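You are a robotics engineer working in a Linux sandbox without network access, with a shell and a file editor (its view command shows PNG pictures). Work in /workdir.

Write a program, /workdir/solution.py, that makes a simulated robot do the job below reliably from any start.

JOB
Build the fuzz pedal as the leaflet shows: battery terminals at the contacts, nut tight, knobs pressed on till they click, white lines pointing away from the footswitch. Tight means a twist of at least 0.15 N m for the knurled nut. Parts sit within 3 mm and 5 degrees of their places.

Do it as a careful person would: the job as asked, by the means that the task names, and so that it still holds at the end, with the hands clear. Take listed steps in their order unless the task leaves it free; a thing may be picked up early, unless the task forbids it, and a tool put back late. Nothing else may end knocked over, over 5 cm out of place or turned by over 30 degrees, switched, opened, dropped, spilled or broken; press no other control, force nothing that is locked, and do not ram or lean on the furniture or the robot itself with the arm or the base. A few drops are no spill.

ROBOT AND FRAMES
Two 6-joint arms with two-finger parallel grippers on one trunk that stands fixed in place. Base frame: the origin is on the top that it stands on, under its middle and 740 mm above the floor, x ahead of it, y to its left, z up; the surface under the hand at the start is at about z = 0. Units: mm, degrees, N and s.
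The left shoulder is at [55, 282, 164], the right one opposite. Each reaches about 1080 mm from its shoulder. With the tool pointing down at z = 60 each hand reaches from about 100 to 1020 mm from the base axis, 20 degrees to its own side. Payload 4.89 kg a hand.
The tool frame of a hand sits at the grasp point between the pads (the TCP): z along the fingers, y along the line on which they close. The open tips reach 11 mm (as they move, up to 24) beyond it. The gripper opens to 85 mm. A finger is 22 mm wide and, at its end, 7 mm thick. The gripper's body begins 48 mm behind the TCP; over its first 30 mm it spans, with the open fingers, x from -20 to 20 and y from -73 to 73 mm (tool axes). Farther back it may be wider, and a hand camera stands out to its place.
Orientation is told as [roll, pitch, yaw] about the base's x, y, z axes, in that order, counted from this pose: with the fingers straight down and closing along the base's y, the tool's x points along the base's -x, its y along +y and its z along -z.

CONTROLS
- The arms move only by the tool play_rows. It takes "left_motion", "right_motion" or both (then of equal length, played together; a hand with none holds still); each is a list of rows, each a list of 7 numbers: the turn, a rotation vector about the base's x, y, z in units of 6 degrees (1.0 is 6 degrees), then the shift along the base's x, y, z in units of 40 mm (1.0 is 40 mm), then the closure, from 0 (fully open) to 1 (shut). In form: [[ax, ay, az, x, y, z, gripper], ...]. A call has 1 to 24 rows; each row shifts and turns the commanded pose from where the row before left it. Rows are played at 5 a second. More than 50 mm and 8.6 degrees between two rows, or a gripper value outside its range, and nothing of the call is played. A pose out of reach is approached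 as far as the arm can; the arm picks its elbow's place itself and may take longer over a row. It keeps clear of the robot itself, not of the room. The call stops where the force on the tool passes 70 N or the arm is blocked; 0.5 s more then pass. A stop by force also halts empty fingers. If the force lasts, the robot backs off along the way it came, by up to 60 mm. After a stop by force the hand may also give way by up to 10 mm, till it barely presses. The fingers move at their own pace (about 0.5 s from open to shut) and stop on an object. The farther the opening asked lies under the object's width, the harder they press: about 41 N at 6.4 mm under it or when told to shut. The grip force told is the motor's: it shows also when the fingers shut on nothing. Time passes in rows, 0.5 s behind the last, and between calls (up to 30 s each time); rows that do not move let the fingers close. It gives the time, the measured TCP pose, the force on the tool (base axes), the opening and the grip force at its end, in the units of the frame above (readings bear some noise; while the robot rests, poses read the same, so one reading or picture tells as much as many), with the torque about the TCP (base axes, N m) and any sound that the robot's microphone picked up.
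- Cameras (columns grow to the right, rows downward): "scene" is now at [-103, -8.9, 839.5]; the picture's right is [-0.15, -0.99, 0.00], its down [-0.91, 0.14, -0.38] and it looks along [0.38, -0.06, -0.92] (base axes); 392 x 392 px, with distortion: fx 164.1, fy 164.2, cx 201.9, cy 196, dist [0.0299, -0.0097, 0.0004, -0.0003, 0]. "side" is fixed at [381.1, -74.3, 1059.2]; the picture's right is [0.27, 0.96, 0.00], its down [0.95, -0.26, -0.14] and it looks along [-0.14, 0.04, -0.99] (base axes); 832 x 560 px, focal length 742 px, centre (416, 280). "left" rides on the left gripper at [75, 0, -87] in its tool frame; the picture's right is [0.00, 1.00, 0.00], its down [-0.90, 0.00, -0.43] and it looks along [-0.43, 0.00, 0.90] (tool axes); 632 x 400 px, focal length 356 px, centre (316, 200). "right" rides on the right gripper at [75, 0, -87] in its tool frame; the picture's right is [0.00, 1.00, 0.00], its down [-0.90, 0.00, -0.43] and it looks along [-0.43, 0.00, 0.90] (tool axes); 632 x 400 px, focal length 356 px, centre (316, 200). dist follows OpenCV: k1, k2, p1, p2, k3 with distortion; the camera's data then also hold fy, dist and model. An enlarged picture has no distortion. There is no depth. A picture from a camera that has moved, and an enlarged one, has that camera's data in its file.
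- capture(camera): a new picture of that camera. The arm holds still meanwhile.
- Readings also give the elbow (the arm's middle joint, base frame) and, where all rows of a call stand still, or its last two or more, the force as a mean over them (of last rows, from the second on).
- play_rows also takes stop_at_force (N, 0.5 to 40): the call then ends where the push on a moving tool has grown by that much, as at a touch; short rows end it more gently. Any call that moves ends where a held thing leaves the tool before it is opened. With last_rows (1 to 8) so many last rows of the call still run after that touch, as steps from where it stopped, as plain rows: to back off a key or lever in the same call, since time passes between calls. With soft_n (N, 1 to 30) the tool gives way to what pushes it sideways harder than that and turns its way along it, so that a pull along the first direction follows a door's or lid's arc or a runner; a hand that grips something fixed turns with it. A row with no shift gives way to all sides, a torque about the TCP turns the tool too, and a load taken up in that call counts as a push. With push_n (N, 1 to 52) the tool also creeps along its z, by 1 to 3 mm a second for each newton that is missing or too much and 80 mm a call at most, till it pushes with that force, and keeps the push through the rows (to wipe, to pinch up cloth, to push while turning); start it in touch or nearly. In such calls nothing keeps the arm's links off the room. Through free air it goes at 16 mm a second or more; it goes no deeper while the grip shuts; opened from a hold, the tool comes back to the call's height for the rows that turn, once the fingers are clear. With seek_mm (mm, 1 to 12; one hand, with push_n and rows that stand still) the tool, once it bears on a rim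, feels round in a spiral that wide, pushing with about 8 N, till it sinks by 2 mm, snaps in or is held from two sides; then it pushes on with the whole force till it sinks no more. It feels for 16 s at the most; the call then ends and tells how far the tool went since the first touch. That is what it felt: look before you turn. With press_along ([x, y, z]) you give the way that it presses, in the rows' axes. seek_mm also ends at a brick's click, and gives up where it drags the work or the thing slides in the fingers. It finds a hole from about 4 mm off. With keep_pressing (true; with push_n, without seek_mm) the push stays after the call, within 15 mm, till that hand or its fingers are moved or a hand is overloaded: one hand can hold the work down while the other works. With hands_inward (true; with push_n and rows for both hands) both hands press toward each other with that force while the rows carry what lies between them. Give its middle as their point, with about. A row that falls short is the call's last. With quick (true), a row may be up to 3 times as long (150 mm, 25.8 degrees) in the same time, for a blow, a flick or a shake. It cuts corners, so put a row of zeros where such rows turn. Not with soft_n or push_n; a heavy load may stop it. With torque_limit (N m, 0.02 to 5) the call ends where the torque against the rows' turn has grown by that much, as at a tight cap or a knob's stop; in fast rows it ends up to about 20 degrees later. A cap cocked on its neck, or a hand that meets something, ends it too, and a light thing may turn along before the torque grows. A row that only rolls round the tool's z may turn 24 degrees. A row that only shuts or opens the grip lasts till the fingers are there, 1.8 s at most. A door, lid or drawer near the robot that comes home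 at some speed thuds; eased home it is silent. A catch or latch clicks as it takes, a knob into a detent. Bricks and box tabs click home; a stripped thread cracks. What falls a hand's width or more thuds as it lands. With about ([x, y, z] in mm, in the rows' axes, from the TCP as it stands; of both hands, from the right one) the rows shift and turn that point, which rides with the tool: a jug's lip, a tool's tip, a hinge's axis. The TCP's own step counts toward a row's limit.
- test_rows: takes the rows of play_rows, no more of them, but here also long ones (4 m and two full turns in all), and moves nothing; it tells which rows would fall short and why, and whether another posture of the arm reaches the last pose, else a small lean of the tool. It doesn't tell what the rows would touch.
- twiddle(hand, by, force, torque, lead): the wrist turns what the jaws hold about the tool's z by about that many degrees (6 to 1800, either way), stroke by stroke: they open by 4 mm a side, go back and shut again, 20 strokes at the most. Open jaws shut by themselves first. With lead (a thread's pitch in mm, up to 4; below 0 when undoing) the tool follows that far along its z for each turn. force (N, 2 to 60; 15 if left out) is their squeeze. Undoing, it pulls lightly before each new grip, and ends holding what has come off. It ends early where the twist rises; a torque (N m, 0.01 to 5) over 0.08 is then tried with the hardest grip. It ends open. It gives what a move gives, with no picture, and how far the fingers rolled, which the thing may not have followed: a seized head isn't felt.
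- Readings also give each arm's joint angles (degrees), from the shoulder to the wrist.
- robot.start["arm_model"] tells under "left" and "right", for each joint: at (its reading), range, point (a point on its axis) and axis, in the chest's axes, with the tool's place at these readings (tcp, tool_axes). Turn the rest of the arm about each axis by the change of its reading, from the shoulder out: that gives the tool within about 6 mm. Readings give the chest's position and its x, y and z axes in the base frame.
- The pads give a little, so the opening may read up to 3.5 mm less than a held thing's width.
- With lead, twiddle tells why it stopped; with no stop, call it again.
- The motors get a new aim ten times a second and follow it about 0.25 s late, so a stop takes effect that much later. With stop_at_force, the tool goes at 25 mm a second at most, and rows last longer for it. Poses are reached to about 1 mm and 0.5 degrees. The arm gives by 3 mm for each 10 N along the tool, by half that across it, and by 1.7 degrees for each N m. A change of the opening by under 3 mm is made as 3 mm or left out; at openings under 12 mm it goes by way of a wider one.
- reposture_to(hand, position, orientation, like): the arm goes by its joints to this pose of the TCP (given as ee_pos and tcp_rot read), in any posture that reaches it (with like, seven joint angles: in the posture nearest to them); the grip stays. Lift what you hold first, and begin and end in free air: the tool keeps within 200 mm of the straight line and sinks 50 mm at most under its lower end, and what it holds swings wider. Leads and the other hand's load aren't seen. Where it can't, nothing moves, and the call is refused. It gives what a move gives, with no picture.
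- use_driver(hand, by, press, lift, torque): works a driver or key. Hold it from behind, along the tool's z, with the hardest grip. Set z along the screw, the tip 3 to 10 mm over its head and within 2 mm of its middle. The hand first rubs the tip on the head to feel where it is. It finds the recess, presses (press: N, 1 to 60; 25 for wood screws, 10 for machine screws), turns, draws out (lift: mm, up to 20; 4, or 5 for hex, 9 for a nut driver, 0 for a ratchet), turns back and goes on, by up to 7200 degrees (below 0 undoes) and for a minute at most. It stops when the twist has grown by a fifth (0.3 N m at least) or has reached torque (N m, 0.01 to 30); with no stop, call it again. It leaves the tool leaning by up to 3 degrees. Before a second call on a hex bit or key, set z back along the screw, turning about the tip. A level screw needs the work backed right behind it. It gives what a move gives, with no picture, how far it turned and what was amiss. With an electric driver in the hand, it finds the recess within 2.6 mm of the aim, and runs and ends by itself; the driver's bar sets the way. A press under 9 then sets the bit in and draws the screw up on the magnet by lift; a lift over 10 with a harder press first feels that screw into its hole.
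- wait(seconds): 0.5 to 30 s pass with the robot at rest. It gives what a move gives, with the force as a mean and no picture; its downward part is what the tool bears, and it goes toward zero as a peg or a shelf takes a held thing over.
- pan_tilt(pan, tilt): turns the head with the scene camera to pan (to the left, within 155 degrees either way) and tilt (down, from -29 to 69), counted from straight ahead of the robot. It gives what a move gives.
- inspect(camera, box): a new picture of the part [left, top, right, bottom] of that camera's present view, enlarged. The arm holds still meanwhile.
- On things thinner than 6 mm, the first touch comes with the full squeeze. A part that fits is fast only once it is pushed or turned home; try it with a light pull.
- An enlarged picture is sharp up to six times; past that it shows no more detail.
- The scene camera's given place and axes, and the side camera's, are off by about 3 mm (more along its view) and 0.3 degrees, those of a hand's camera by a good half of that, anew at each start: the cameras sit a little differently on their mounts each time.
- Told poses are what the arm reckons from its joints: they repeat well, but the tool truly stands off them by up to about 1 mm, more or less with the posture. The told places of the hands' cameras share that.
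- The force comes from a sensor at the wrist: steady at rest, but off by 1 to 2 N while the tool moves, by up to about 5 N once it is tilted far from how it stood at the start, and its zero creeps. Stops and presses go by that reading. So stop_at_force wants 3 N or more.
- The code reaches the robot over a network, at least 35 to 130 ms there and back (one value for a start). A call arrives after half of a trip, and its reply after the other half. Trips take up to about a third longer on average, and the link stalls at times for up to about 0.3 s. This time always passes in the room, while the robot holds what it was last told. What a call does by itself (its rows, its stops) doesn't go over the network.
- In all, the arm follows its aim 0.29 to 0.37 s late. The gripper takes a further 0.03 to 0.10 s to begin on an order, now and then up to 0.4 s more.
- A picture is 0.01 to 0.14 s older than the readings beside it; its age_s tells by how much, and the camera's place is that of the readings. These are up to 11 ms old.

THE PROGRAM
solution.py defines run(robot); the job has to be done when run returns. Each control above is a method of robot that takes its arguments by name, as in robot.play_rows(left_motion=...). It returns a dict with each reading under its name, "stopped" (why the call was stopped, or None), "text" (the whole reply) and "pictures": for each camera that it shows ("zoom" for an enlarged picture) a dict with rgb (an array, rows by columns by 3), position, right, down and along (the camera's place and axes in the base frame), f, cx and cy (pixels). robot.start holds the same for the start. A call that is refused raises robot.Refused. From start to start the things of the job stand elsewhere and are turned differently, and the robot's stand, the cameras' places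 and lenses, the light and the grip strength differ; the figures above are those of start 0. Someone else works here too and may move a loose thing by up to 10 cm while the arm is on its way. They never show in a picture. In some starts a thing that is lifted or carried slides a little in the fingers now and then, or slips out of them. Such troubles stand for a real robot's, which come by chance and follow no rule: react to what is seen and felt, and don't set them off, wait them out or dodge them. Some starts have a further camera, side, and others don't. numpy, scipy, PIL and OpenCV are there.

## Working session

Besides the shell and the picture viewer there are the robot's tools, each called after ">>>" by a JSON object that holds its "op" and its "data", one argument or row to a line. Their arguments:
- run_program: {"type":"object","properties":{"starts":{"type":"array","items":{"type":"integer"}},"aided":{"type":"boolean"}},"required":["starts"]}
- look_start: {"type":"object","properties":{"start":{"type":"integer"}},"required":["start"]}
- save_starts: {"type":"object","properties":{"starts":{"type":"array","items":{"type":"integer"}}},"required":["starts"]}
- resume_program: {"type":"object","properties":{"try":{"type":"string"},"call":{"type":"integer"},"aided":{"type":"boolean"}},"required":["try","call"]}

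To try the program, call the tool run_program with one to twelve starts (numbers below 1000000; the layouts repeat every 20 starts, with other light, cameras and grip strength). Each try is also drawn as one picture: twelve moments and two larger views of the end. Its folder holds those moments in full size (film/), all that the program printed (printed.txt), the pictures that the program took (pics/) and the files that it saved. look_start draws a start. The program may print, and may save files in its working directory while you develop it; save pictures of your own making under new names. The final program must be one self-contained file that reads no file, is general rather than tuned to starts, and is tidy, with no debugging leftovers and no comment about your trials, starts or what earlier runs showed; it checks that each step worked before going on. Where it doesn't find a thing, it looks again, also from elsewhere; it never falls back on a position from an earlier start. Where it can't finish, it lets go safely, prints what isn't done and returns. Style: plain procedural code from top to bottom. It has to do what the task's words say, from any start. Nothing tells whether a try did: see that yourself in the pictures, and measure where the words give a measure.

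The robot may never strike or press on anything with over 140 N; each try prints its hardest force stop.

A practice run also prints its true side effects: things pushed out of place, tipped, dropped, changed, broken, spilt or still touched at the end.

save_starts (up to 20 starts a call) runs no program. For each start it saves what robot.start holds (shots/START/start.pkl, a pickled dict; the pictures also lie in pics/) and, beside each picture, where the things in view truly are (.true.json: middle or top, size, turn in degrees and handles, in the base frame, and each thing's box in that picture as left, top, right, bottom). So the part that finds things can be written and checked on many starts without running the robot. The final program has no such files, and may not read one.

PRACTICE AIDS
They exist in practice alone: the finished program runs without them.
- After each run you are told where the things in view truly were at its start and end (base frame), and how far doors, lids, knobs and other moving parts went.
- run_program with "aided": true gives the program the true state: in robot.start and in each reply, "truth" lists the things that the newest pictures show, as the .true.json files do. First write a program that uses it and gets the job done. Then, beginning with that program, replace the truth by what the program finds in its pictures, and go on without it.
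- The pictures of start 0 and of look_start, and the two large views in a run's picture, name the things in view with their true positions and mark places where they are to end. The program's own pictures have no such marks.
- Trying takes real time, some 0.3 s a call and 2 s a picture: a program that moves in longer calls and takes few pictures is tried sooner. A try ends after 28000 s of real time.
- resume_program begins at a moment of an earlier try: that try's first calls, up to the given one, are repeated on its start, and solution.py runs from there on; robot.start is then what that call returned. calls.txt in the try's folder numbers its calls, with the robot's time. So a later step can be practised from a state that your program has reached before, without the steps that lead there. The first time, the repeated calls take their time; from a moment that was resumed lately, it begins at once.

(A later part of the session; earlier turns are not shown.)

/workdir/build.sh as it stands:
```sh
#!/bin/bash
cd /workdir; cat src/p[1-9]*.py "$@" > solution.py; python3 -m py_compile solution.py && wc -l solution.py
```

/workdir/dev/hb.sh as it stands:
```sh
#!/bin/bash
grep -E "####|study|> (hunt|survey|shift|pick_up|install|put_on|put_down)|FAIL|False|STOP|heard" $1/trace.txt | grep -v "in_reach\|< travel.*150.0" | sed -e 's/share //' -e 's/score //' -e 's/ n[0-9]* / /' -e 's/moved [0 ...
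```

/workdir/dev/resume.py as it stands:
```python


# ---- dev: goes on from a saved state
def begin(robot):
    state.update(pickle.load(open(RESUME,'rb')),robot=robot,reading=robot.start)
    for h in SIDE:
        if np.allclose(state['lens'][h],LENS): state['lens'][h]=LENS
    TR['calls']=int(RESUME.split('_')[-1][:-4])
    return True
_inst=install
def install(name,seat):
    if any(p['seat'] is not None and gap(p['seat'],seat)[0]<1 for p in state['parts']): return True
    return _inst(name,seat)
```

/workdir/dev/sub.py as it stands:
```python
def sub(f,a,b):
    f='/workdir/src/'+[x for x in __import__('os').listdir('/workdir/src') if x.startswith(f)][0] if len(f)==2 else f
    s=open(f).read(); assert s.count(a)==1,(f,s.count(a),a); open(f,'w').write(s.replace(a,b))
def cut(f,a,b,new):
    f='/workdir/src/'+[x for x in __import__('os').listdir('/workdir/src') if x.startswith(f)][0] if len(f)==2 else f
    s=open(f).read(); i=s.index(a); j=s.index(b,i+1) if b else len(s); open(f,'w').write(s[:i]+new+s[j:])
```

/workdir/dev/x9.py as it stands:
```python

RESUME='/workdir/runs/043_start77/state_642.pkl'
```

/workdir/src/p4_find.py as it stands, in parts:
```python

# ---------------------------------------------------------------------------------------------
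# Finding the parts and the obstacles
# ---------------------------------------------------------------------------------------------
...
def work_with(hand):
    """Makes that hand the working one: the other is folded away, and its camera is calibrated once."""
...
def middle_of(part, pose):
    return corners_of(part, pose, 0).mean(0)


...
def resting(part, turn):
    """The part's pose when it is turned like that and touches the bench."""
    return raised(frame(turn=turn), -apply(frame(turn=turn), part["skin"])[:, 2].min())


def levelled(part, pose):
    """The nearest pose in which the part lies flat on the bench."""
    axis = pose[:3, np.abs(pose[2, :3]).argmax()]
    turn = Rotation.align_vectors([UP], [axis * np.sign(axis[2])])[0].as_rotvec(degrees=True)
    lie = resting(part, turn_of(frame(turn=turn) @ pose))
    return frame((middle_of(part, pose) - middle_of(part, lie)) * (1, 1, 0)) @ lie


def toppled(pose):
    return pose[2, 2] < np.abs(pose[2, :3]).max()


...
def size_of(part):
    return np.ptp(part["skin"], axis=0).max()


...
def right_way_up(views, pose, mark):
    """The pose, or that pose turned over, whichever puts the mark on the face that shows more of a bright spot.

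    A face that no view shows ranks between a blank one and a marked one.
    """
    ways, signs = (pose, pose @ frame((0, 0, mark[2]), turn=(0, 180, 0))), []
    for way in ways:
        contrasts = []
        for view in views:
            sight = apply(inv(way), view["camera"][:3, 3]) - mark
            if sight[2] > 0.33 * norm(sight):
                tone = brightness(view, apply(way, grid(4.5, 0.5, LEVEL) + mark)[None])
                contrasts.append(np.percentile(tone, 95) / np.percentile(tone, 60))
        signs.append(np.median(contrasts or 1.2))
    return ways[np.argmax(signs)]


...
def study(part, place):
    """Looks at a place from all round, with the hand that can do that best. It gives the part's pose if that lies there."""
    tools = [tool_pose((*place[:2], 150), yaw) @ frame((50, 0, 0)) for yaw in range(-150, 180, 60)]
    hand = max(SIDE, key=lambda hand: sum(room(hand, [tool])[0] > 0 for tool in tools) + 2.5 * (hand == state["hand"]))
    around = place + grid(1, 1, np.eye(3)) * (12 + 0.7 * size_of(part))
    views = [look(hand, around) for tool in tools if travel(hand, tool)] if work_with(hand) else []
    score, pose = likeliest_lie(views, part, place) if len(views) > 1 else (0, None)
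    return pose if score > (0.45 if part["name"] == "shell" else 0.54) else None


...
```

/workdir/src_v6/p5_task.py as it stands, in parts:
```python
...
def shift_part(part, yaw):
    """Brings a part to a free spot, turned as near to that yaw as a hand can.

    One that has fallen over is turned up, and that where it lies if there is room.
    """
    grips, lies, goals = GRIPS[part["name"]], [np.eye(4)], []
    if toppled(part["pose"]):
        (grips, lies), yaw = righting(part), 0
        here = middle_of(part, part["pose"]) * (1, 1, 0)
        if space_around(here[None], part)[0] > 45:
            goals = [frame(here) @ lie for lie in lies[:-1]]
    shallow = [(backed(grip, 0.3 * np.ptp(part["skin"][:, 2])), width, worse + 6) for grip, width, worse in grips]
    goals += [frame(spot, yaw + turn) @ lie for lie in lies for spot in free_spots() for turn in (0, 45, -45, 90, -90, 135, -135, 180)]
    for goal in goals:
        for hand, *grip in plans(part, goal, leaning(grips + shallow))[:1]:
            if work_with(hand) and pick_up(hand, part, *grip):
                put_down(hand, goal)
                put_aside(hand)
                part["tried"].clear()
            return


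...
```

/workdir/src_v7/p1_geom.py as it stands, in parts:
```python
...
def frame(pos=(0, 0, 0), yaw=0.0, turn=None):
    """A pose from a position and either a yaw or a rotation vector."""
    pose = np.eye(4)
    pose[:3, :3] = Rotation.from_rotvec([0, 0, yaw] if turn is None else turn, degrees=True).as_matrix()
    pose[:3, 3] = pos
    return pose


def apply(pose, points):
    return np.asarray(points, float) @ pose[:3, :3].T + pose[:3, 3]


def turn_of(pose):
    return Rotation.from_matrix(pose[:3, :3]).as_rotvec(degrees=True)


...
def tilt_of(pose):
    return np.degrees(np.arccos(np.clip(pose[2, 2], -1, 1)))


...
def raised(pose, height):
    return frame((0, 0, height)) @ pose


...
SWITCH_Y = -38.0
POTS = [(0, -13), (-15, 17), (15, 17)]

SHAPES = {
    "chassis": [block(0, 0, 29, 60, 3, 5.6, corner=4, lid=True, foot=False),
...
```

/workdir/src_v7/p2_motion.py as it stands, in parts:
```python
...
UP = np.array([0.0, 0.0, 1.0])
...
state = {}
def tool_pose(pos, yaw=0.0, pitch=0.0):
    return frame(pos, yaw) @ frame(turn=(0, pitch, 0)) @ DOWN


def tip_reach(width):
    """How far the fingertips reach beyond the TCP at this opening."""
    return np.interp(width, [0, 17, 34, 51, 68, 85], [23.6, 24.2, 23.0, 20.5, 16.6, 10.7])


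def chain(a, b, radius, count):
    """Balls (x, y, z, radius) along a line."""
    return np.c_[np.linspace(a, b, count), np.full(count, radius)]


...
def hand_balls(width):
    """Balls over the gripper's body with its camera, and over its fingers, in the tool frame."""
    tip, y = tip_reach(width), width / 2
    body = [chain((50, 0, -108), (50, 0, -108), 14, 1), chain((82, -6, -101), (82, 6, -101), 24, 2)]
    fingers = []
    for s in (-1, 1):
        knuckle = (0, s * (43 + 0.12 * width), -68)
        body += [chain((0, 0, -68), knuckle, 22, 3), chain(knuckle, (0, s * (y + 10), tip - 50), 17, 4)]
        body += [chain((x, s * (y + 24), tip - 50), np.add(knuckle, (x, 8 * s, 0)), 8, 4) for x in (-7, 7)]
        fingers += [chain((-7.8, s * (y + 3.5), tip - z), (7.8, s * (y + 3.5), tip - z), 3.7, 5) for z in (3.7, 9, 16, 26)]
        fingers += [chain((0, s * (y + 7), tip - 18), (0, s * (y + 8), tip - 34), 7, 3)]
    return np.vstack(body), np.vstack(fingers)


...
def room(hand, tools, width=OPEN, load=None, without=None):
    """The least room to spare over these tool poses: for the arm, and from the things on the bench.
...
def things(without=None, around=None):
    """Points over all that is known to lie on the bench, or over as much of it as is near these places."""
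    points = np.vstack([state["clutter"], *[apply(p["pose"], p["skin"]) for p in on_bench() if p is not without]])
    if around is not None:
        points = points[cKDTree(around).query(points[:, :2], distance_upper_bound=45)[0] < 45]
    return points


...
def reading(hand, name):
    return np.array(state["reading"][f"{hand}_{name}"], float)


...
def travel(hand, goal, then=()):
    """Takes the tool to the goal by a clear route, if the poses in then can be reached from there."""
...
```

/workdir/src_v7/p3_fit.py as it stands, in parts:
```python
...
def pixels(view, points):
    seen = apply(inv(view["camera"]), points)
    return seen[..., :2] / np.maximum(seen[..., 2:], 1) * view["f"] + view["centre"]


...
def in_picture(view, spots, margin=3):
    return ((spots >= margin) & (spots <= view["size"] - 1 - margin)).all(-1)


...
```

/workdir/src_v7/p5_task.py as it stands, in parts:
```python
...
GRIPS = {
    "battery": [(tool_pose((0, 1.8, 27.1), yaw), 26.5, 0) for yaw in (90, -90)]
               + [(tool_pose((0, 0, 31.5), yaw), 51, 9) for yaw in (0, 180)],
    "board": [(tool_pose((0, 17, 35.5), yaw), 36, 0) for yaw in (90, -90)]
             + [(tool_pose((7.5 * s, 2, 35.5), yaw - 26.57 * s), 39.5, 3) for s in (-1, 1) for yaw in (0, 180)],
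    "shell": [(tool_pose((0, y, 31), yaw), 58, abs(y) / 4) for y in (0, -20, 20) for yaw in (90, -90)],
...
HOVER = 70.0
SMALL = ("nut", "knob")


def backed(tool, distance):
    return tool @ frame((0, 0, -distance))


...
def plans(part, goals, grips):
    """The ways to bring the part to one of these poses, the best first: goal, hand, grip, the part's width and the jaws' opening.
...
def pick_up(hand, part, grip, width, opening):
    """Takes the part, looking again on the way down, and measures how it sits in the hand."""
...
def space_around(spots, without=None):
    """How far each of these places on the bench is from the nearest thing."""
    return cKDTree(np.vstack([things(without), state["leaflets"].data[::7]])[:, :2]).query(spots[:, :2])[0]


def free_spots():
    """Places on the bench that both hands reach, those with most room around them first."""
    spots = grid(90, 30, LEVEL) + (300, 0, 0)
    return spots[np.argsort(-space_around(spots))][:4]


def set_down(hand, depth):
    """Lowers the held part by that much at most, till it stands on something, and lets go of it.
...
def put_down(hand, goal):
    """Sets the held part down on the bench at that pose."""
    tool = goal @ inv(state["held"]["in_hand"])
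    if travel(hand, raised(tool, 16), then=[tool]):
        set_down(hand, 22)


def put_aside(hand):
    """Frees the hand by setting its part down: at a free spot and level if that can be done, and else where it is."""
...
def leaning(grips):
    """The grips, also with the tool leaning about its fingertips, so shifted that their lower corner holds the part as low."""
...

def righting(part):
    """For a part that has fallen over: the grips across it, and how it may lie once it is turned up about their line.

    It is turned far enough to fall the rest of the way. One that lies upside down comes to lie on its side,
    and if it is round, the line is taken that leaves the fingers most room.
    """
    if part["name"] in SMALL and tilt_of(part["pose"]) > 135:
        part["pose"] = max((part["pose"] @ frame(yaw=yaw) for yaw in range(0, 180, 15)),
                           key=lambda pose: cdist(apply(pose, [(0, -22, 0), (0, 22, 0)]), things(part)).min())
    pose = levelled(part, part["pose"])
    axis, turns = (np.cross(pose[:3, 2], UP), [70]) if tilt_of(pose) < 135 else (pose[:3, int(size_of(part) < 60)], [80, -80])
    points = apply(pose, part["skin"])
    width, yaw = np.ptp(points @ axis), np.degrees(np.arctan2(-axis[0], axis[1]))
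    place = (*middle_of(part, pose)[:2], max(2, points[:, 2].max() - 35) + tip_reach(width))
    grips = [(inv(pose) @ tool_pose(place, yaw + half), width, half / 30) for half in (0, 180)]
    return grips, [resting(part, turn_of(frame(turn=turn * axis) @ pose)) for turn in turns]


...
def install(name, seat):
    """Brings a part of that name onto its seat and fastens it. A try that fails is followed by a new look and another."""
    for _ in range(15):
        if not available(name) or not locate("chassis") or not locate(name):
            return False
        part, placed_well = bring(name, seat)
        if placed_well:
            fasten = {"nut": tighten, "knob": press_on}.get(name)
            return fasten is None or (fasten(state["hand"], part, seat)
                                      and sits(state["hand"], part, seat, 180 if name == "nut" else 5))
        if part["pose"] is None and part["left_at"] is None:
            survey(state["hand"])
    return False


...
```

```bash
cd /workdir && python3 - <<'E'
exec(open('dev/sub.py').read())
sub('p4','(0.45 if part["name"] == "shell" else 0.54)','(0.56 if part["name"] in SMALL else 0.46)')
sub('p5','''SMALL = ("nut", "knob")\n''','')
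sub('p1','''POTS = [(0, -13), (-15, 17), (15, 17)]\n''','''POTS = [(0, -13), (-15, 17), (15, 17)]\nSMALL = ("nut", "knob")\n''')
sub('p5','for _ in range(15):','for _ in range(24):')
sub('p2','''    body = [chain((50, 0, -108), (50, 0, -108), 14, 1), chain((82, -6, -101), (82, 6, -101), 24, 2)]''',
'''    body = [[(0, 0, -100, 41), (50, 0, -108, 14)], chain((82, -6, -101), (82, 6, -101), 24, 2)]''')
sub('p5','''    """Sets the held part down on the bench at that pose."""
    tool = goal @ inv(state["held"]["in_hand"])
    if travel(hand, raised(tool, 16), then=[tool]):
        set_down(hand, 22)
''','''    """Sets the held part down on the bench at that pose, if there is room for the hand."""
    tool = goal @ inv(state["held"]["in_hand"])
    if min(room(hand, [tool], reading(hand, "width"))) > -3 and travel(hand, raised(tool, 50), then=[tool]):
        set_down(hand, 56)
''')
cut('p5','def righting(part):','# ---------------------------------------------------------------------------------------------\n# The pedal','''def grips_across(part, line):
    """The grips from above on a part that has fallen over, with the jaws closing along that level line."""
    pose = levelled(part, part["pose"])
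    points = apply(pose, part["skin"])
    width, yaw = np.ptp(points @ line), np.degrees(np.arctan2(-line[0], line[1]))
    place = (*middle_of(part, pose)[:2], max(2, points[:, 2].max() - 35) + tip_reach(width))
    return [(inv(pose) @ tool_pose(place, yaw + half), width, half / 30) for half in (0, 180)]


def righting(part):
    """The ways to deal with a part that has fallen over, the better first: the grips on it, and how it may be laid down.

    It is turned up about the jaws' line, far enough to fall the rest of the way. One that lies upside down
    comes to lie on its side, and if it is round, the line is taken that leaves the fingers most room.
    One that is hard to get at is better carried into the open as it lies.
    """
    if part["name"] in SMALL and tilt_of(part["pose"]) > 135:
        part["pose"] = max((part["pose"] @ frame(yaw=yaw) for yaw in range(0, 180, 15)),
                           key=lambda pose: cdist(apply(pose, [(0, -22, 0), (0, 22, 0)]), things(part)).min())
    pose = levelled(part, part["pose"])
    line, turns = (np.cross(pose[:3, 2], UP), [70]) if tilt_of(pose) < 135 else (pose[:3, int(size_of(part) < 60)], [80, -80])
    turned = grips_across(part, line), [resting(part, turn_of(frame(turn=turn * line) @ pose)) for turn in turns]
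    carried = grips_across(part, line) + grips_across(part, np.cross(line, UP)), [resting(part, turn_of(pose))]
    return [carried, turned] if len(part["tried"]) > 1 else [turned, carried]


def shift_part(part, yaw):
    """Brings a part to a free spot, turned as near to that yaw as a hand can.

    One that has fallen over is turned up on the way if that can be done, and stays where it lies if there is room.
    """
    ways, spots = [(GRIPS[part["name"]], [frame(yaw=yaw)])], list(free_spots())
    if toppled(part["pose"]):
        ways, here = righting(part), middle_of(part, part["pose"]) * (1, 1, 0)
        spots = [here] * int(space_around(here[None], part)[0] > 45) + spots
    for grips, lies in ways:
        shallow = [(backed(grip, 0.3 * np.ptp(part["skin"][:, 2])), width, worse + 6) for grip, width, worse in grips]
        goals = [frame(spot, turn) @ lie for turn in (0, 45, -45, 90, -90, 135, -135, 180) for spot in spots for lie in lies]
        for goal, hand, *grip in plans(part, goals, leaning(grips + shallow))[:1]:
            if work_with(hand) and pick_up(hand, part, *grip):
                put_down(hand, goal)
                put_aside(hand)
                part["tried"].clear()
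            return


''')
E
./build.sh dev/trace.py; cat dev/plan.py | head -40; ls runs/045_start58/state* runs/045_start42/state* runs/045_start47/state*
```

```text
1699 solution.py
exec(open('dev/data.py').read())
np.set_printoptions(precision=2,suppress=True,linewidth=170)
def load_layout(L):
    parts=[]
    for q in truth_of(L):
        if q['name'] in NAMES:
            p=new_part(NAMES[q['name']]); p['pose']=frame((*q['centre'][:2],0),q['yaw']); parts.append(p)
            if p['name']=='board' and q['tilt']>5: p['pose']=raised(p['pose'],8)
    state.update(parts=parts,pedal=[p for p in parts if p['name']=='chassis'][0],hand='left',held=None,clutter=np.zeros((0,3)),leaflets=cKDTree([(2000,0,0)]),
                 aim={h:parking(h) for h in SIDE},lens=dict.fromkeys(SIDE,LENS),width=dict.fromkeys(SIDE,OPEN),misses=[])
    chart(views_of(L)); return parts
if __name__=='__main__':
  for L in map(int,sys.argv[1:]):
    parts=load_layout(L); out=[]
    for name,seat in STEPS:
        c=[p for p in parts if p['name']==name and p['pose'] is not None]
        if not c: out.append(name+':none'); continue
        w=[(p,plans(p,[state['pedal']['pose']@seat],GRIPS[name])) for p in c]; p,pl=max(w,key=lambda a:len(a[1])>0)
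        s='%s:%d%s'%(name,len(pl),pl[0][1][0] if pl else '')
        if not pl:
            s+='!(%d,%d,%d) shift %d'%(*p['pose'][:2,3],yaw_of(p['pose']),sum(len(plans(p,[frame((300,0,0),y)],leaning(GRIPS[name]))) for y in range(0,360,90)))
        if name=='nut' and pl: s+=' turn%d'%len(free_turn(pl[0][1],seat))
        out.append(s); mount(p,seat)
    print(L,'ped(%d,%d,%d)'%(*state['pedal']['pose'][:2,3],yaw_of(state['pedal']['pose'])),' '.join(out),flush=True)
runs/045_start42/state_111.pkl
runs/045_start42/state_162.pkl
runs/045_start42/state_316.pkl
runs/045_start42/state_399.pkl
runs/045_start42/state_449.pkl
runs/045_start42/state_542.pkl
runs/045_start42/state_593.pkl
runs/045_start42/state_60.pkl
runs/045_start42/state_800.pkl
runs/045_start42/state_850.pkl
runs/045_start42/state_900.pkl
runs/045_start42/state_942.pkl
runs/045_start47/state_1009.pkl
runs/045_start47/state_1064.pkl
runs/045_start47/state_128.pkl
runs/045_start47/state_178.pkl
runs/045_start47/state_260.pkl
runs/045_start47/state_344.pkl
runs/045_start47/state_399.pkl
runs/045_start47/state_485.pkl
runs/045_start47/state_542.pkl
runs/045_start47/state_62.pkl
runs/045_start47/state_728.pkl
runs/045_start47/state_787.pkl
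runs/045_start47/state_844.pkl
runs/045_start47/state_899.pkl
runs/045_start47/state_955.pkl
runs/045_start58/state_57.pkl
```

```bash
cd /workdir && python3 - <<'E'
exec(open('dev/sub.py').read())
sub('p5','''    """The ways to deal with a part that has fallen over, the better first: the grips on it, and how it may be laid down.

    It is turned up about the jaws' line, far enough to fall the rest of the way. One that lies upside down
    comes to lie on its side, and if it is round, the line is taken that leaves the fingers most room.
    One that is hard to get at is better carried into the open as it lies.
    """''','''    """For a part that has fallen over: the grips on it and how it is then laid down, to turn it up and to carry it as it lies.

    It is turned about the jaws' line, far enough to fall the rest of the way. One that lies upside down
    comes to lie on its side, and if it is round, the line is taken that leaves the fingers most room.
    """''')
sub('p5','''    return [carried, turned] if len(part["tried"]) > 1 else [turned, carried]''','''    return [turned, carried]''')
sub('p5','''    One that has fallen over is turned up on the way if that can be done, and stays where it lies if there is room.
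''','''    One that has fallen over is turned up: where it lies if there is room, and else on the way. If it is hard
    to get at, it is first carried into the open.
''')
sub('p5','''        spots = [here] * int(space_around(here[None], part)[0] > 45) + spots
''','''        if space_around(here[None], part)[0] > 45:
            spots.insert(0, here)
        elif len(part["tried"]) > 1:
            ways.reverse()
''')
E
./build.sh dev/trace.py; nproc; (for L in 0 4 8 12 16; do python3 dev/plan.py $L $((L+1)) $((L+2)) $((L+3)) > /tmp/plan$L.txt 2>&1 & done; wait); cat /tmp/plan{0,4,8,12,16}.txt | cut -c1-200
```

```text
1702 solution.py
2
0 ped(277,-37,-10) battery:8l board:9l shell:6l nut:26l turn29 knob:17l knob:20l knob:41l
1 ped(217,-62,-146) battery:6l board:9l shell:9l nut:32l turn29 knob:18l knob:40l knob:21l
2 ped(449,113,-160) battery:8l board:9l shell:12l nut:32l turn29 knob:16l knob:20l knob:40l
3 ped(415,-68,-79) battery:7l board:10l shell:6l nut:15r turn29 knob:41l knob:40l knob:19l
4 ped(187,-138,135) battery:4l board:5l shell:6l nut:16l turn29 knob:21l knob:20l knob:20l
5 ped(181,0,84) battery:4r board:8l shell:12l nut:31l turn29 knob:20l knob:18l knob:40l
6 ped(362,-55,-116) battery:8l board:11l shell:6l nut:30l turn29 knob:42l knob:41l knob:34l
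7 ped(393,-126,-78) battery:7l board:9l shell:9l nut:30l turn29 knob:14l knob:40l knob:40l
8 ped(257,-87,57) battery:7l board:7l shell:0!(6,-125,-119) shift 53 nut:31l turn29 knob:21l knob:20l knob:20l
9 ped(149,-253,-88) battery:4l board:4l shell:6l nut:3l turn24 knob:20l knob:20l knob:21l
10 ped(232,-97,-31) battery:6l board:10l shell:6l nut:15l turn29 knob:22l knob:40l knob:41l
11 ped(197,38,15) battery:3r board:9l shell:12l nut:21l turn29 knob:42l knob:41l knob:40l
12 ped(441,14,58) battery:4r board:9l shell:9l nut:28l turn29 knob:21l knob:40l knob:none
13 ped(228,43,64) battery:5r board:10r shell:6l nut:29l turn29 knob:20l knob:20l knob:21l
14 ped(348,-74,178) battery:7l board:9l shell:5r nut:32l turn29 knob:3l knob:43l knob:32l
15 ped(157,-196,2) battery:0!(225,276,-169) shift 99 board:6l shell:6l nut:14l turn29 knob:20l knob:21l knob:22l
16 ped(132,-28,-25) battery:2r board:9l shell:0!(337,-276,-157) shift 188 nut:16l turn29 knob:40l knob:20l knob:41l
17 ped(142,-110,-4) battery:1l board:5l shell:3l nut:16l turn29 knob:20l knob:20l knob:21l
18 ped(333,55,72) battery:7l board:10l shell:8l nut:30l turn29 knob:40l knob:44l knob:40l
19 ped(176,137,72) battery:7l board:11l shell:2l nut:29l turn29 knob:21l knob:41l knob:40l
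```

```bash
cd /workdir && printf "\nRESUME='/workdir/runs/045_start58/state_57.pkl'\nSTEPS=STEPS[:1]\n" > dev/x9.py && ./build.sh dev/trace.py dev/resume.py dev/x9.py
```

```text
1718 solution.py
```

>>> {"op": "resume_program", "data": {
  "try": "runs/045_start58",
  "call": 57,
  "aided": true
}}

```text
start 58: the program ran to its end; ended at 441 s after 236 calls; force stops 0; side effects: none; picture: runs/046_start58/film.png
truly, at the start (base frame, mm): pedal chassis middle [333.0, 55.0, 29.0], turned 72.0 degrees; block battery middle [295.0, 225.0, 9.0], turned 148.0 degrees; circuit board middle [364.0, -97.0, 15.0], turned 175.0 degrees; pedal shell middle [136.0, 77.0, 16.0], turned -118.0 degrees; knurled nut middle [403.0, 260.0, 5.0], turned -45.0 degrees; pointer knob middle [269.0, -145.0, 8.0], turned 17.0 degrees; pointer knob middle [269.0, -50.0, 8.0], turned 62.0 degrees; pointer knob middle [414.0, -36.0, 8.0], turned 98.0 degrees; pedal leaflet middle [614.0, 111.0, 133.0], turned -87.0 degrees; board rest middle [303.0, 145.0, 8.0], turned -90.0 degrees; pickup cover middle [378.0, 470.0, 10.0], turned -87.0 degrees; steel pole middle [293.0, 410.0, 17.0], turned -90.0 degrees; steel pole middle [293.0, 440.0, 17.0], turned -90.0 degrees; steel pole middle [253.0, 410.0, 17.0], turned -90.0 degrees; steel pole middle [293.0, 470.0, 17.0], turned -90.0 degrees; steel pole middle [253.0, 440.0, 17.0], turned -90.0 degrees
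truly, at the end (base frame, mm): pedal chassis middle [333.0, 55.0, 29.0], turned 72.0 degrees; block battery middle [314.0, 62.0, 15.0], turned 72.0 degrees; circuit board middle [364.0, -97.0, 15.0], turned 175.0 degrees; pedal shell middle [136.0, 77.0, 16.0], turned -118.0 degrees; knurled nut middle [403.0, 260.0, 5.0], turned -45.0 degrees; pointer knob middle [269.0, -145.0, 8.0], turned 17.0 degrees; pointer knob middle [269.0, -50.0, 8.0], turned 62.0 degrees; pointer knob middle [414.0, -36.0, 8.0], turned 98.0 degrees; board rest middle [303.0, 145.0, 8.0], turned -90.0 degrees; pedal leaflet middle [614.0, 111.0, 133.0], turned -87.0 degrees
solution.py:955: RuntimeWarning: invalid value encountered in scalar divide
  contrasts.append(np.percentile(tone, 95) / np.percentile(tone, 60))
The pedal is built.
None
calls 293 clock 441 cpu 141 real 371
```

```bash
cd /workdir && dev/hb.sh runs/046_start58 | cut -c1-170
```

```text
57 > install battery (0.0 19.0 5.6|0.0 t0.0) t=48
57 > hunt battery [6] t=48
92 study battery [123. 81. 30.] 0.16 (123.8 83.2 57.6|-131.3 t166.1) v007 v011 cpu 14 err [-196.7 31.3 25.4] 66.7 tt96
107 study battery [336. 87. 6.] 0.29 (312.2 59.8 7.7|-30.5 t27.5) v012 v016 cpu 13 err [-4.9 10.7 -9.1] 167.5 tt96
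123 study battery [321. 30. 84.] 0.27 (319.8 49.7 31.4|-83.6 t42.6) v017 v021 cpu 21 err [-0.5 -9.2 14.4] 114.4 tt96
129 study battery [522. -6. 6.] 0.31 (542.8 -19.1 24.6|129.7 t103.9) v022 v023 cpu 6 err [225.4 -81.5 -2.1] -32.3 tt96
135 study battery [516. 78. 6.] 0.37 (536.9 78.3 45.9|76.8 t95.5) v024 v025 cpu 5 err [215.9 32.5 20.5] -85.2 tt96
147 study battery [492. 414. 84.] 0.12 (497.5 444.4 115.6|-158.9 t37.0) v026 v029 cpu 24 err [185. 388.3 98.2] 39.1 tt96
163 study battery [299. 66. 22.] 0.38 (304.2 42.5 24.0|92.6 t95.8) v030 v034 cpu 16 err [-16.7 -3.2 -1.1] -69.4 tt96
179 study battery [328. 57. 22.] 0.60 (318.7 45.5 26.0|-89.7 t96.0) v035 v039 cpu 17 err [0.2 0.3 1.3] 108.3 tt96
179 > shift_part battery 71.99096910302809 t=269
179 > pick_up left battery (12.0 1.3 13.0|0.0 t65.0) 50.99000000000001 56.99000000000001 t=269
187 . l 10 stop=6 (313.0 65.0 44.8|-82.6 t32.7) F [0.3, 1.9, 1.9] Tz -0.05 w 57.2 0.0 STOP row 9 (left hand): the force on the tool cha
189 < pick_up = False
189 > shift_part battery 71.99096910302809 t=302
189 > pick_up left battery (14.8 4.4 8.6|103.0 t90.0) 17.200000000000024 23.200000000000024 t=302
200 > put_down left (210.0 -90.0 13.3|-80.2 t90.0) t=318
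204 . l 5 stop=4 (211.5 -80.8 28.9|-170.7 t12.9) F [0.2, 0.5, 0.0] Tz 0.02 w 17.7 43.4 STOP row 4 (left hand): the force on the tool ch
206 > shift_part battery 71.99096910302809 t=329
206 > pick_up left battery (12.0 1.3 13.0|-0.0 t65.0) 50.98999999999998 70.98999999999998 t=329
217 > put_down left (209.3 -81.5 4.5|-79.9 t20.0) t=344
221 . l 5 stop=4 (211.5 -88.3 23.0|-79.7 t44.9) F [-0.5, 0.0, -0.4] Tz -0.03 w 50.7 43.4 STOP row 4 (left hand): the force on the tool 
223 > hunt battery [6] t=356
261 study battery [228. -72. 12.] 0.72 (208.7 -74.3 0.0|-80.5 t0.0) v053 v058 cpu 12 err [ 0.9 -0.1 -0.2] 0.5 tt0
261 > pick_up left battery (0.0 1.8 27.1|-90.0 t0.0) 26.5 46.5 t=395
272 > put_on left (0.0 19.0 5.6|0.0 t0.0) t=419
282 . l 12 stop=4 (313.9 61.4 33.2|-18.1 t0.1) F [-0.6, 0.4, -0.6] Tz -0.02 w 26.4 44.1 STOP row 12 (left hand): the force on the tool 
```

```bash
cd /workdir && python3 - <<'E'
exec(open('dev/sub.py').read())
sub('p4','''            if sight[2] > 0.33 * norm(sight):''','''            if sight[2] > 0.33 * norm(sight) and in_picture(view, pixels(view, apply(way, mark)), 15):''')
E
./build.sh dev/trace.py; rm -rf src_v7; cp -r src src_v7
```

```text
1702 solution.py
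```

>>> {"op": "run_program", "data": {
  "starts": [101,102,103,104,105,106,107,108,115,116,117,119],
  "aided": true
}}

```text
start 101: the program ran to its end; ended at 474 s after 787 calls; force stops 0; side effects: none; picture: runs/047_start101/film.png
truly, at the start (base frame, mm): pedal chassis middle [217.0, -62.0, 29.0], turned -146.0 degrees; block battery middle [161.0, 146.0, 9.0], turned -68.0 degrees; circuit board middle [327.0, 163.0, 15.0], turned -133.0 degrees; pedal shell middle [415.0, -75.0, 16.0], turned -29.0 degrees; knurled nut middle [417.0, 37.0, 5.0], turned -118.0 degrees; pointer knob middle [196.0, -315.0, 8.0], turned -154.0 degrees; pointer knob middle [417.0, -223.0, 8.0], turned 58.0 degrees; pointer knob middle [234.0, -170.0, 8.0], turned 164.0 degrees; pedal leaflet middle [624.0, -132.0, 133.0], turned -89.0 degrees; pickup cover middle [378.0, 370.0, 10.0], turned -87.0 degrees; steel pole middle [293.0, 310.0, 17.0], turned -90.0 degrees; steel pole middle [293.0, 340.0, 17.0], turned -90.0 degrees; pickup leaflet middle [627.0, 560.0, 133.0], turned -90.0 degrees; board rest middle [303.0, 45.0, 8.0], turned -90.0 degrees; steel pole middle [293.0, 370.0, 17.0], turned -90.0 degrees
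truly, at the end (base frame, mm): pedal chassis middle [217.0, -62.0, 29.0], turned -146.0 degrees; block battery middle [161.0, 146.0, 9.0], turned -68.0 degrees; circuit board middle [327.0, 163.0, 15.0], turned -133.0 degrees; pedal shell middle [415.0, -75.0, 16.0], turned -29.0 degrees; knurled nut middle [417.0, 37.0, 5.0], turned -118.0 degrees; pointer knob middle [196.0, -315.0, 8.0], turned -154.0 degrees; pointer knob middle [417.0, -223.0, 8.0], turned 58.0 degrees; pointer knob middle [234.0, -170.0, 8.0], turned 164.0 degrees; board rest middle [303.0, 45.0, 8.0], turned -90.0 degrees; pedal leaflet middle [624.0, -132.0, 133.0], turned -89.0 degrees
Not done: battery, board, shell, nut, knob, knob, knob.
None
calls 787 clock 474 cpu 126 real 691

start 102: the program ran to its end; ended at 566 s after 455 calls; force stops 0; side effects: none; picture: runs/047_start102/film.png
truly, at the start (base frame, mm): pedal chassis middle [449.0, 113.0, 29.0], turned -160.0 degrees; block battery middle [333.0, 178.0, 9.0], turned -79.0 degrees; circuit board middle [220.0, -89.0, 22.0], turned 131.0 degrees; pedal shell middle [362.0, -332.0, 16.0], turned -169.0 degrees; knurled nut middle [357.0, 55.0, 5.0], turned 7.0 degrees; pointer knob middle [223.0, -352.0, 8.0], turned -62.0 degrees; pointer knob middle [248.0, -223.0, 8.0], turned 22.0 degrees; pointer knob middle [301.0, -185.0, 8.0], turned -15.0 degrees; pedal leaflet middle [631.0, -75.0, 133.0], turned -89.0 degrees; pickup cover middle [378.0, 370.0, 10.0], turned -87.0 degrees; steel pole middle [293.0, 310.0, 17.0], turned -90.0 degrees; steel pole middle [293.0, 340.0, 17.0], turned -90.0 degrees; steel pole middle [293.0, 370.0, 17.0], turned -90.0 degrees; steel pole middle [253.0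, 310.0, 17.0], turned -90.0 degrees
truly, at the end (base frame, mm): pedal chassis middle [449.0, 114.0, 29.0], turned -163.0 degrees; block battery middle [455.0, 95.0, 15.0], turned -163.0 degrees; circuit board middle [456.0, 94.0, 40.0], turned -163.0 degrees; pedal shell middle [450.0, 114.0, 22.0], turned -162.0 degrees; knurled nut middle [438.0, 151.0, 43.0], turned -175.0 degrees; pointer knob middle [447.0, 74.0, 50.0], turned -162.0 degrees; pointer knob middle [475.0, 83.0, 50.0], turned -163.0 degrees; pointer knob middle [452.0, 107.0, 50.0], turned -162.0 degrees; board rest middle [262.0, -29.0, 8.0], turned -54.0 degrees; pedal leaflet middle [631.0, -75.0, 133.0], turned -89.0 degrees
The pedal is built.
nut past placed 20
calls 455 clock 566 cpu 40 real 678

start 103: the program ran to its end; ended at 624 s after 486 calls; force stops 0; side effects: none; picture: runs/047_start103/film.png
truly, at the start (base frame, mm): pedal chassis middle [415.0, -68.0, 29.0], turned -79.0 degrees; block battery middle [159.0, 101.0, 9.0], turned -52.0 degrees; circuit board middle [411.0, 224.0, 15.0], turned -88.0 degrees; pedal shell middle [178.0, -135.0, 16.0], turned -95.0 degrees; knurled nut middle [220.0, 300.0, 5.0], turned 92.0 degrees; pointer knob middle [267.0, -121.0, 8.0], turned -106.0 degrees; pointer knob middle [300.0, -77.0, 8.0], turned -11.0 degrees; pointer knob middle [519.0, -224.0, 8.0], turned 143.0 degrees; pedal leaflet middle [627.0, 20.0, 133.0], turned -90.0 degrees; pickup cover middle [378.0, 470.0, 10.0], turned -87.0 degrees; steel pole middle [293.0, 410.0, 17.0], turned -90.0 degrees; board rest middle [303.0, 145.0, 8.0], turned -90.0 degrees; steel pole middle [293.0, 440.0, 17.0], turned -90.0 degrees; steel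 pole middle [293.0, 470.0, 17.0], turned -90.0 degrees; steel pole middle [253.0, 410.0, 17.0], turned -90.0 degrees; steel pole middle [253.0, 440.0, 17.0], turned -90.0 degrees
truly, at the end (base frame, mm): pedal chassis middle [418.0, -67.0, 29.0], turned -80.0 degrees; block battery middle [438.0, -64.0, 15.0], turned -80.0 degrees; circuit board middle [439.0, -64.0, 40.0], turned -80.0 degrees; pedal shell middle [418.0, -68.0, 22.0], turned -80.0 degrees; knurled nut middle [380.0, -74.0, 43.0], turned -8.0 degrees; pointer knob middle [458.0, -76.0, 50.0], turned -82.0 degrees; pointer knob middle [426.0, -66.0, 50.0], turned -81.0 degrees; pointer knob middle [453.0, -46.0, 50.0], turned -81.0 degrees; board rest middle [303.0, 145.0, 8.0], turned -90.0 degrees; pedal leaflet middle [627.0, 20.0, 133.0], turned -90.0 degrees
The pedal is built.
nut past placed 20
calls 486 clock 624 cpu 41 real 700

start 104: the program ran to its end; ended at 528 s after 417 calls; force stops 0; side effects: none; picture: runs/047_start104/film.png
truly, at the start (base frame, mm): pedal chassis middle [187.0, -138.0, 29.0], turned 135.0 degrees; block battery middle [289.0, 192.0, 9.0], turned 141.0 degrees; circuit board middle [376.0, -139.0, 15.0], turned 3.0 degrees; pedal shell middle [375.0, -9.0, 16.0], turned 151.0 degrees; knurled nut middle [366.0, 251.0, 5.0], turned -110.0 degrees; pointer knob middle [290.0, -207.0, 8.0], turned -133.0 degrees; pointer knob middle [403.0, -332.0, 8.0], turned -94.0 degrees; pointer knob middle [334.0, -218.0, 8.0], turned -35.0 degrees; pedal leaflet middle [635.0, -14.0, 133.0], turned -90.0 degrees; board rest middle [303.0, 95.0, 8.0], turned -90.0 degrees
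truly, at the end (base frame, mm): pedal chassis middle [187.0, -138.0, 29.0], turned 133.0 degrees; block battery middle [173.0, -152.0, 15.0], turned 133.0 degrees; circuit board middle [172.0, -153.0, 40.0], turned 133.0 degrees; pedal shell middle [188.0, -138.0, 22.0], turned 133.0 degrees; knurled nut middle [215.0, -112.0, 43.0], turned 1.0 degrees; pointer knob middle [182.0, -144.0, 50.0], turned 135.0 degrees; pointer knob middle [150.0, -153.0, 50.0], turned 133.0 degrees; pointer knob middle [170.0, -175.0, 50.0], turned 133.0 degrees; board rest middle [303.0, 95.0, 8.0], turned -90.0 degrees; pedal leaflet middle [635.0, -14.0, 133.0], turned -90.0 degrees
The pedal is built.
nut past placed 20
calls 417 clock 528 cpu 34 real 636

start 105: the program ran to its end; ended at 554 s after 418 calls; force stops 0; side effects: none; picture: runs/047_start105/film.png
truly, at the start (base frame, mm): pedal chassis middle [181.0, 0.0, 29.0], turned 84.0 degrees; block battery middle [159.0, 211.0, 9.0], turned -139.0 degrees; circuit board middle [217.0, 97.0, 26.0], turned -27.0 degrees; pedal shell middle [329.0, -107.0, 16.0], turned -125.0 degrees; knurled nut middle [328.0, 152.0, 5.0], turned 150.0 degrees; pointer knob middle [153.0, -112.0, 8.0], turned 52.0 degrees; pointer knob middle [207.0, -311.0, 8.0], turned 178.0 degrees; pointer knob middle [309.0, -324.0, 8.0], turned -180.0 degrees; pedal leaflet middle [608.0, -36.0, 133.0], turned -88.0 degrees; pickup cover middle [378.0, 470.0, 10.0], turned -87.0 degrees
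truly, at the end (base frame, mm): pedal chassis middle [183.0, 1.0, 29.0], turned 84.0 degrees; block battery middle [163.0, 3.0, 15.0], turned 83.0 degrees; circuit board middle [162.0, 3.0, 40.0], turned 84.0 degrees; pedal shell middle [183.0, 1.0, 22.0], turned 84.0 degrees; knurled nut middle [221.0, -3.0, 43.0], turned -147.0 degrees; pointer knob middle [144.0, -10.0, 50.0], turned 84.0 degrees; pointer knob middle [147.0, 20.0, 50.0], turned 84.0 degrees; pointer knob middle [175.0, 2.0, 50.0], turned 84.0 degrees; pedal leaflet middle [608.0, -36.0, 133.0], turned -88.0 degrees; board rest middle [231.0, 132.0, 8.0], turned -79.0 degrees
The pedal is built.
nut past placed 21
calls 418 clock 554 cpu 35 real 640

start 106: the program ran to its end; ended at 505 s after 417 calls; force stops 0; side effects: none; picture: runs/047_start106/film.png
truly, at the start (base frame, mm): pedal chassis middle [362.0, -55.0, 29.0], turned -116.0 degrees; block battery middle [167.0, 99.0, 9.0], turned -157.0 degrees; circuit board middle [358.0, 91.0, 26.0], turned 157.0 degrees; pedal shell middle [168.0, -145.0, 16.0], turned -53.0 degrees; knurled nut middle [381.0, 182.0, 5.0], turned 10.0 degrees; pointer knob middle [363.0, -313.0, 8.0], turned 92.0 degrees; pointer knob middle [360.0, -186.0, 8.0], turned 75.0 degrees; pointer knob middle [441.0, -209.0, 8.0], turned -166.0 degrees; pedal leaflet middle [554.0, 64.0, 133.0], turned -88.0 degrees; pickup cover middle [378.0, 420.0, 10.0], turned -87.0 degrees; steel pole middle [293.0, 360.0, 17.0], turned -90.0 degrees; board rest middle [373.0, 56.0, 8.0], turned -114.0 degrees; steel pole middle [293.0, 390.0, 17.0], turned -90.0 degrees; steel pole middle [293.0, 420.0, 17.0], turned -90.0 degrees; steel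 pole middle [253.0, 360.0, 17.0], turned -90.0 degrees; steel pole middle [253.0, 390.0, 17.0], turned -90.0 degrees
truly, at the end (base frame, mm): pedal chassis middle [271.0, -52.0, 29.0], turned -105.0 degrees; block battery middle [291.0, -58.0, 15.0], turned -105.0 degrees; circuit board middle [291.0, -58.0, 40.0], turned -105.0 degrees; pedal shell middle [271.0, -53.0, 22.0], turned -105.0 degrees; knurled nut middle [234.0, -42.0, 43.0], turned -115.0 degrees; pointer knob middle [304.0, -77.0, 50.0], turned -105.0 degrees; pointer knob middle [279.0, -55.0, 50.0], turned -105.0 degrees; pointer knob middle [312.0, -48.0, 50.0], turned -105.0 degrees; board rest middle [373.0, 55.0, 8.0], turned -113.0 degrees; pedal leaflet middle [554.0, 64.0, 133.0], turned -88.0 degrees
The pedal is built.
nut past placed 21
calls 417 clock 505 cpu 37 real 598

start 107: the program ran to its end; ended at 573 s after 471 calls; force stops 0; side effects: none; picture: runs/047_start107/film.png
truly, at the start (base frame, mm): pedal chassis middle [393.0, -126.0, 29.0], turned -78.0 degrees; block battery middle [201.0, 165.0, 9.0], turned -49.0 degrees; circuit board middle [421.0, 210.0, 15.0], turned 64.0 degrees; pedal shell middle [242.0, -63.0, 16.0], turned 100.0 degrees; knurled nut middle [340.0, -23.0, 5.0], turned 92.0 degrees; pointer knob middle [151.0, -294.0, 8.0], turned -23.0 degrees; pointer knob middle [266.0, -223.0, 8.0], turned -3.0 degrees; pointer knob middle [373.0, -254.0, 8.0], turned 132.0 degrees; pedal leaflet middle [596.0, -15.0, 133.0], turned -94.0 degrees; pickup cover middle [378.0, 370.0, 10.0], turned -87.0 degrees; pickup leaflet middle [626.0, 560.0, 133.0], turned -90.0 degrees; steel pole middle [293.0, 310.0, 17.0],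 turned -90.0 degrees; steel pole middle [293.0, 340.0, 17.0], turned -90.0 degrees; board rest middle [303.0, 45.0, 8.0], turned -90.0 degrees; steel pole middle [293.0, 370.0, 17.0], turned -90.0 degrees
truly, at the end (base frame, mm): pedal chassis middle [394.0, -127.0, 29.0], turned -79.0 degrees; block battery middle [414.0, -124.0, 15.0], turned -79.0 degrees; circuit board middle [415.0, -123.0, 40.0], turned -79.0 degrees; pedal shell middle [395.0, -127.0, 22.0], turned -79.0 degrees; knurled nut middle [357.0, -135.0, 43.0], turned -102.0 degrees; pointer knob middle [434.0, -135.0, 50.0], turned -79.0 degrees; pointer knob middle [429.0, -105.0, 50.0], turned -79.0 degrees; pointer knob middle [402.0, -125.0, 50.0], turned -79.0 degrees; board rest middle [303.0, 45.0, 8.0], turned -90.0 degrees; pedal leaflet middle [596.0, -15.0, 133.0], turned -94.0 degrees
The pedal is built.
nut past placed 20
calls 471 clock 573 cpu 43 real 679

start 108: the program ran to its end; ended at 1338 s after 982 calls; force stops 2, the hardest at 70 N; side effects: none; picture: runs/047_start108/film.png
truly, at the start (base frame, mm): pedal chassis middle [257.0, -87.0, 29.0], turned 57.0 degrees; block battery middle [251.0, 149.0, 9.0], turned -17.0 degrees; circuit board middle [103.0, 93.0, 15.0], turned -163.0 degrees; pedal shell middle [6.0, -125.0, 16.0], turned -120.0 degrees; knurled nut middle [326.0, 1.0, 5.0], turned 97.0 degrees; pointer knob middle [194.0, -185.0, 8.0], turned 64.0 degrees; pointer knob middle [109.0, -108.0, 8.0], turned 174.0 degrees; pointer knob middle [252.0, -198.0, 8.0], turned 23.0 degrees; pedal leaflet middle [514.0, -32.0, 133.0], turned -94.0 degrees
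truly, at the end (base frame, mm): pedal chassis middle [258.0, -88.0, 29.0], turned 56.0 degrees; block battery middle [241.0, -77.0, 15.0], turned 56.0 degrees; circuit board middle [241.0, -77.0, 40.0], turned 56.0 degrees; pedal shell middle [258.0, -89.0, 22.0], turned 56.0 degrees; knurled nut middle [290.0, -109.0, 43.0], turned 133.0 degrees; pointer knob middle [252.0, -84.0, 50.0], turned 57.0 degrees; pointer knob middle [53.0, -24.0, 9.0], turned -34.0 degrees; pointer knob middle [218.0, -80.0, 50.0], turned 57.0 degrees; pedal leaflet middle [514.0, -32.0, 133.0], turned -94.0 degrees; board rest middle [203.0, 45.0, 8.0], turned -90.0 degrees
Not done: knob.
nut past placed 20
calls 982 clock 1338 cpu 252 real 1270

start 115: the program ran to its end; ended at 560 s after 443 calls; force stops 0; side effects: none; picture: runs/047_start115/film.png
truly, at the start (base frame, mm): pedal chassis middle [157.0, -196.0, 29.0], turned 2.0 degrees; block battery middle [225.0, 276.0, 9.0], turned -169.0 degrees; circuit board middle [316.0, 171.0, 15.0], turned -13.0 degrees; pedal shell middle [343.0, -159.0, 16.0], turned 108.0 degrees; knurled nut middle [293.0, 22.0, 5.0], turned -170.0 degrees; pointer knob middle [233.0, -174.0, 8.0], turned 170.0 degrees; pointer knob middle [219.0, -218.0, 8.0], turned -109.0 degrees; pointer knob middle [272.0, -312.0, 8.0], turned 9.0 degrees; pedal leaflet middle [549.0, -23.0, 133.0], turned -97.0 degrees; board rest middle [253.0, 95.0, 8.0], turned -90.0 degrees
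truly, at the end (base frame, mm): pedal chassis middle [158.0, -199.0, 29.0], turned 1.0 degrees; block battery middle [158.0, -178.0, 15.0], turned 1.0 degrees; circuit board middle [158.0, -178.0, 40.0], turned 1.0 degrees; pedal shell middle [158.0, -199.0, 22.0], turned 1.0 degrees; knurled nut middle [159.0, -237.0, 43.0], turned 170.0 degrees; pointer knob middle [142.0, -161.0, 50.0], turned 3.0 degrees; pointer knob middle [158.0, -191.0, 50.0], turned 0.0 degrees; pointer knob middle [172.0, -161.0, 50.0], turned 2.0 degrees; pedal leaflet middle [549.0, -23.0, 133.0], turned -97.0 degrees; board rest middle [253.0, 95.0, 8.0], turned -90.0 degrees
The pedal is built.
nut past placed 20
calls 443 clock 560 cpu 40 real 669

start 116: the program ran to its end; ended at 553 s after 432 calls; force stops 0; side effects: none; picture: runs/047_start116/film.png
truly, at the start (base frame, mm): pedal chassis middle [132.0, -28.0, 29.0], turned -25.0 degrees; block battery middle [247.0, 274.0, 9.0], turned -62.0 degrees; circuit board middle [163.0, 157.0, 15.0], turned 117.0 degrees; pedal shell middle [337.0, -276.0, 16.0], turned -157.0 degrees; knurled nut middle [435.0, 88.0, 5.0], turned -9.0 degrees; pointer knob middle [322.0, -50.0, 8.0], turned 49.0 degrees; pointer knob middle [216.0, -154.0, 8.0], turned 52.0 degrees; pointer knob middle [471.0, -270.0, 8.0], turned -57.0 degrees; pedal leaflet middle [629.0, 4.0, 133.0], turned -89.0 degrees; pickup cover middle [378.0, 420.0, 10.0], turned -87.0 degrees; steel pole middle [293.0, 360.0, 17.0], turned -90.0 degrees; board rest middle [303.0, 95.0, 8.0], turned -90.0 degrees; steel pole middle [253.0, 360.0, 17.0], turned -90.0 degrees; pole holder middle [273.0, 420.0, 7.0], turned -90.0 degrees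; pickup leaflet middle [627.0, 610.0, 133.0], turned -90.0 degrees
truly, at the end (base frame, mm): pedal chassis middle [133.0, -30.0, 29.0], turned -25.0 degrees; block battery middle [142.0, -12.0, 15.0], turned -25.0 degrees; circuit board middle [142.0, -11.0, 40.0], turned -25.0 degrees; pedal shell middle [132.0, -29.0, 22.0], turned -25.0 degrees; knurled nut middle [117.0, -64.0, 43.0], turned -55.0 degrees; pointer knob middle [135.0, 11.0, 50.0], turned -25.0 degrees; pointer knob middle [136.0, -22.0, 50.0], turned -24.0 degrees; pointer knob middle [162.0, -2.0, 50.0], turned -26.0 degrees; board rest middle [303.0, 95.0, 8.0], turned -90.0 degrees; pedal leaflet middle [629.0, 4.0, 133.0], turned -89.0 degrees
The pedal is built.
nut past placed 22
calls 432 clock 553 cpu 38 real 633

start 117: the program ran to its end; ended at 935 s after 633 calls; force stops 0; side effects: none; picture: runs/047_start117/film.png
truly, at the start (base frame, mm): pedal chassis middle [142.0, -110.0, 29.0], turned -4.0 degrees; block battery middle [105.0, 94.0, 9.0], turned -39.0 degrees; circuit board middle [428.0, 136.0, 15.0], turned -165.0 degrees; pedal shell middle [224.0, -363.0, 16.0], turned 12.0 degrees; knurled nut middle [425.0, 214.0, 5.0], turned 95.0 degrees; pointer knob middle [276.0, -18.0, 8.0], turned 51.0 degrees; pointer knob middle [312.0, -144.0, 8.0], turned -55.0 degrees; pointer knob middle [420.0, -113.0, 8.0], turned -75.0 degrees; pedal leaflet middle [586.0, -94.0, 133.0], turned -88.0 degrees; pickup leaflet middle [627.0, 560.0, 133.0], turned -90.0 degrees; pickup cover middle [378.0, 370.0, 10.0], turned -87.0 degrees; steel pole middle [293.0, 310.0, 17.0], turned -90.0 degrees; steel pole middle [293.0, 340.0, 17.0],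 turned -90.0 degrees; steel pole middle [293.0, 370.0, 17.0], turned -90.0 degrees
truly, at the end (base frame, mm): pedal chassis middle [139.0, -110.0, 29.0], turned -4.0 degrees; block battery middle [356.0, -52.0, 9.0], turned -4.0 degrees; circuit board middle [428.0, 136.0, 15.0], turned -165.0 degrees; pedal shell middle [224.0, -363.0, 16.0], turned 12.0 degrees; knurled nut middle [425.0, 214.0, 5.0], turned 95.0 degrees; pointer knob middle [276.0, -18.0, 8.0], turned 51.0 degrees; pointer knob middle [312.0, -144.0, 8.0], turned -55.0 degrees; pointer knob middle [420.0, -113.0, 8.0], turned -75.0 degrees; board rest middle [303.0, 45.0, 8.0], turned -90.0 degrees; pedal leaflet middle [586.0, -94.0, 133.0], turned -88.0 degrees
Not done: battery, board, shell, nut, knob, knob, knob.
None
calls 633 clock 935 cpu 267 real 978

start 119: the program ran to its end; ended at 641 s after 503 calls; force stops 0; side effects: none; picture: runs/047_start119/film.png
truly, at the start (base frame, mm): pedal chassis middle [176.0, 137.0, 29.0], turned 72.0 degrees; block battery middle [216.0, -7.0, 9.0], turned 97.0 degrees; circuit board middle [264.0, -151.0, 15.0], turned -88.0 degrees; pedal shell middle [244.0, -403.0, 16.0], turned -160.0 degrees; knurled nut middle [339.0, 84.0, 5.0], turned 107.0 degrees; pointer knob middle [134.0, -172.0, 8.0], turned -24.0 degrees; pointer knob middle [329.0, -210.0, 8.0], turned -83.0 degrees; pointer knob middle [308.0, -58.0, 8.0], turned 94.0 degrees; pedal leaflet middle [508.0, -152.0, 133.0], turned -87.0 degrees; pickup cover middle [328.0, 370.0, 10.0], turned -87.0 degrees; pickup leaflet middle [577.0, 560.0, 133.0], turned -90.0 degrees; steel pole middle [243.0, 310.0, 17.0], turned -90.0 degrees; steel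 pole middle [243.0, 340.0, 17.0], turned -90.0 degrees; steel pole middle [243.0, 370.0, 17.0], turned -90.0 degrees; steel pole middle [243.0, 400.0, 17.0], turned -90.0 degrees; steel pole middle [203.0, 310.0, 17.0], turned -90.0 degrees
truly, at the end (base frame, mm): pedal chassis middle [225.0, 195.0, 29.0], turned 73.0 degrees; block battery middle [206.0, 200.0, 15.0], turned 72.0 degrees; circuit board middle [205.0, 201.0, 40.0], turned 73.0 degrees; pedal shell middle [225.0, 194.0, 22.0], turned 73.0 degrees; knurled nut middle [262.0, 183.0, 43.0], turned 167.0 degrees; pointer knob middle [185.0, 191.0, 50.0], turned 72.0 degrees; pointer knob middle [194.0, 220.0, 50.0], turned 73.0 degrees; pointer knob middle [218.0, 197.0, 50.0], turned 74.0 degrees; pedal leaflet middle [508.0, -152.0, 133.0], turned -87.0 degrees; board rest middle [253.0, 45.0, 8.0], turned -90.0 degrees
The pedal is built.
nut past placed 21
calls 503 clock 640 cpu 50 real 777
```

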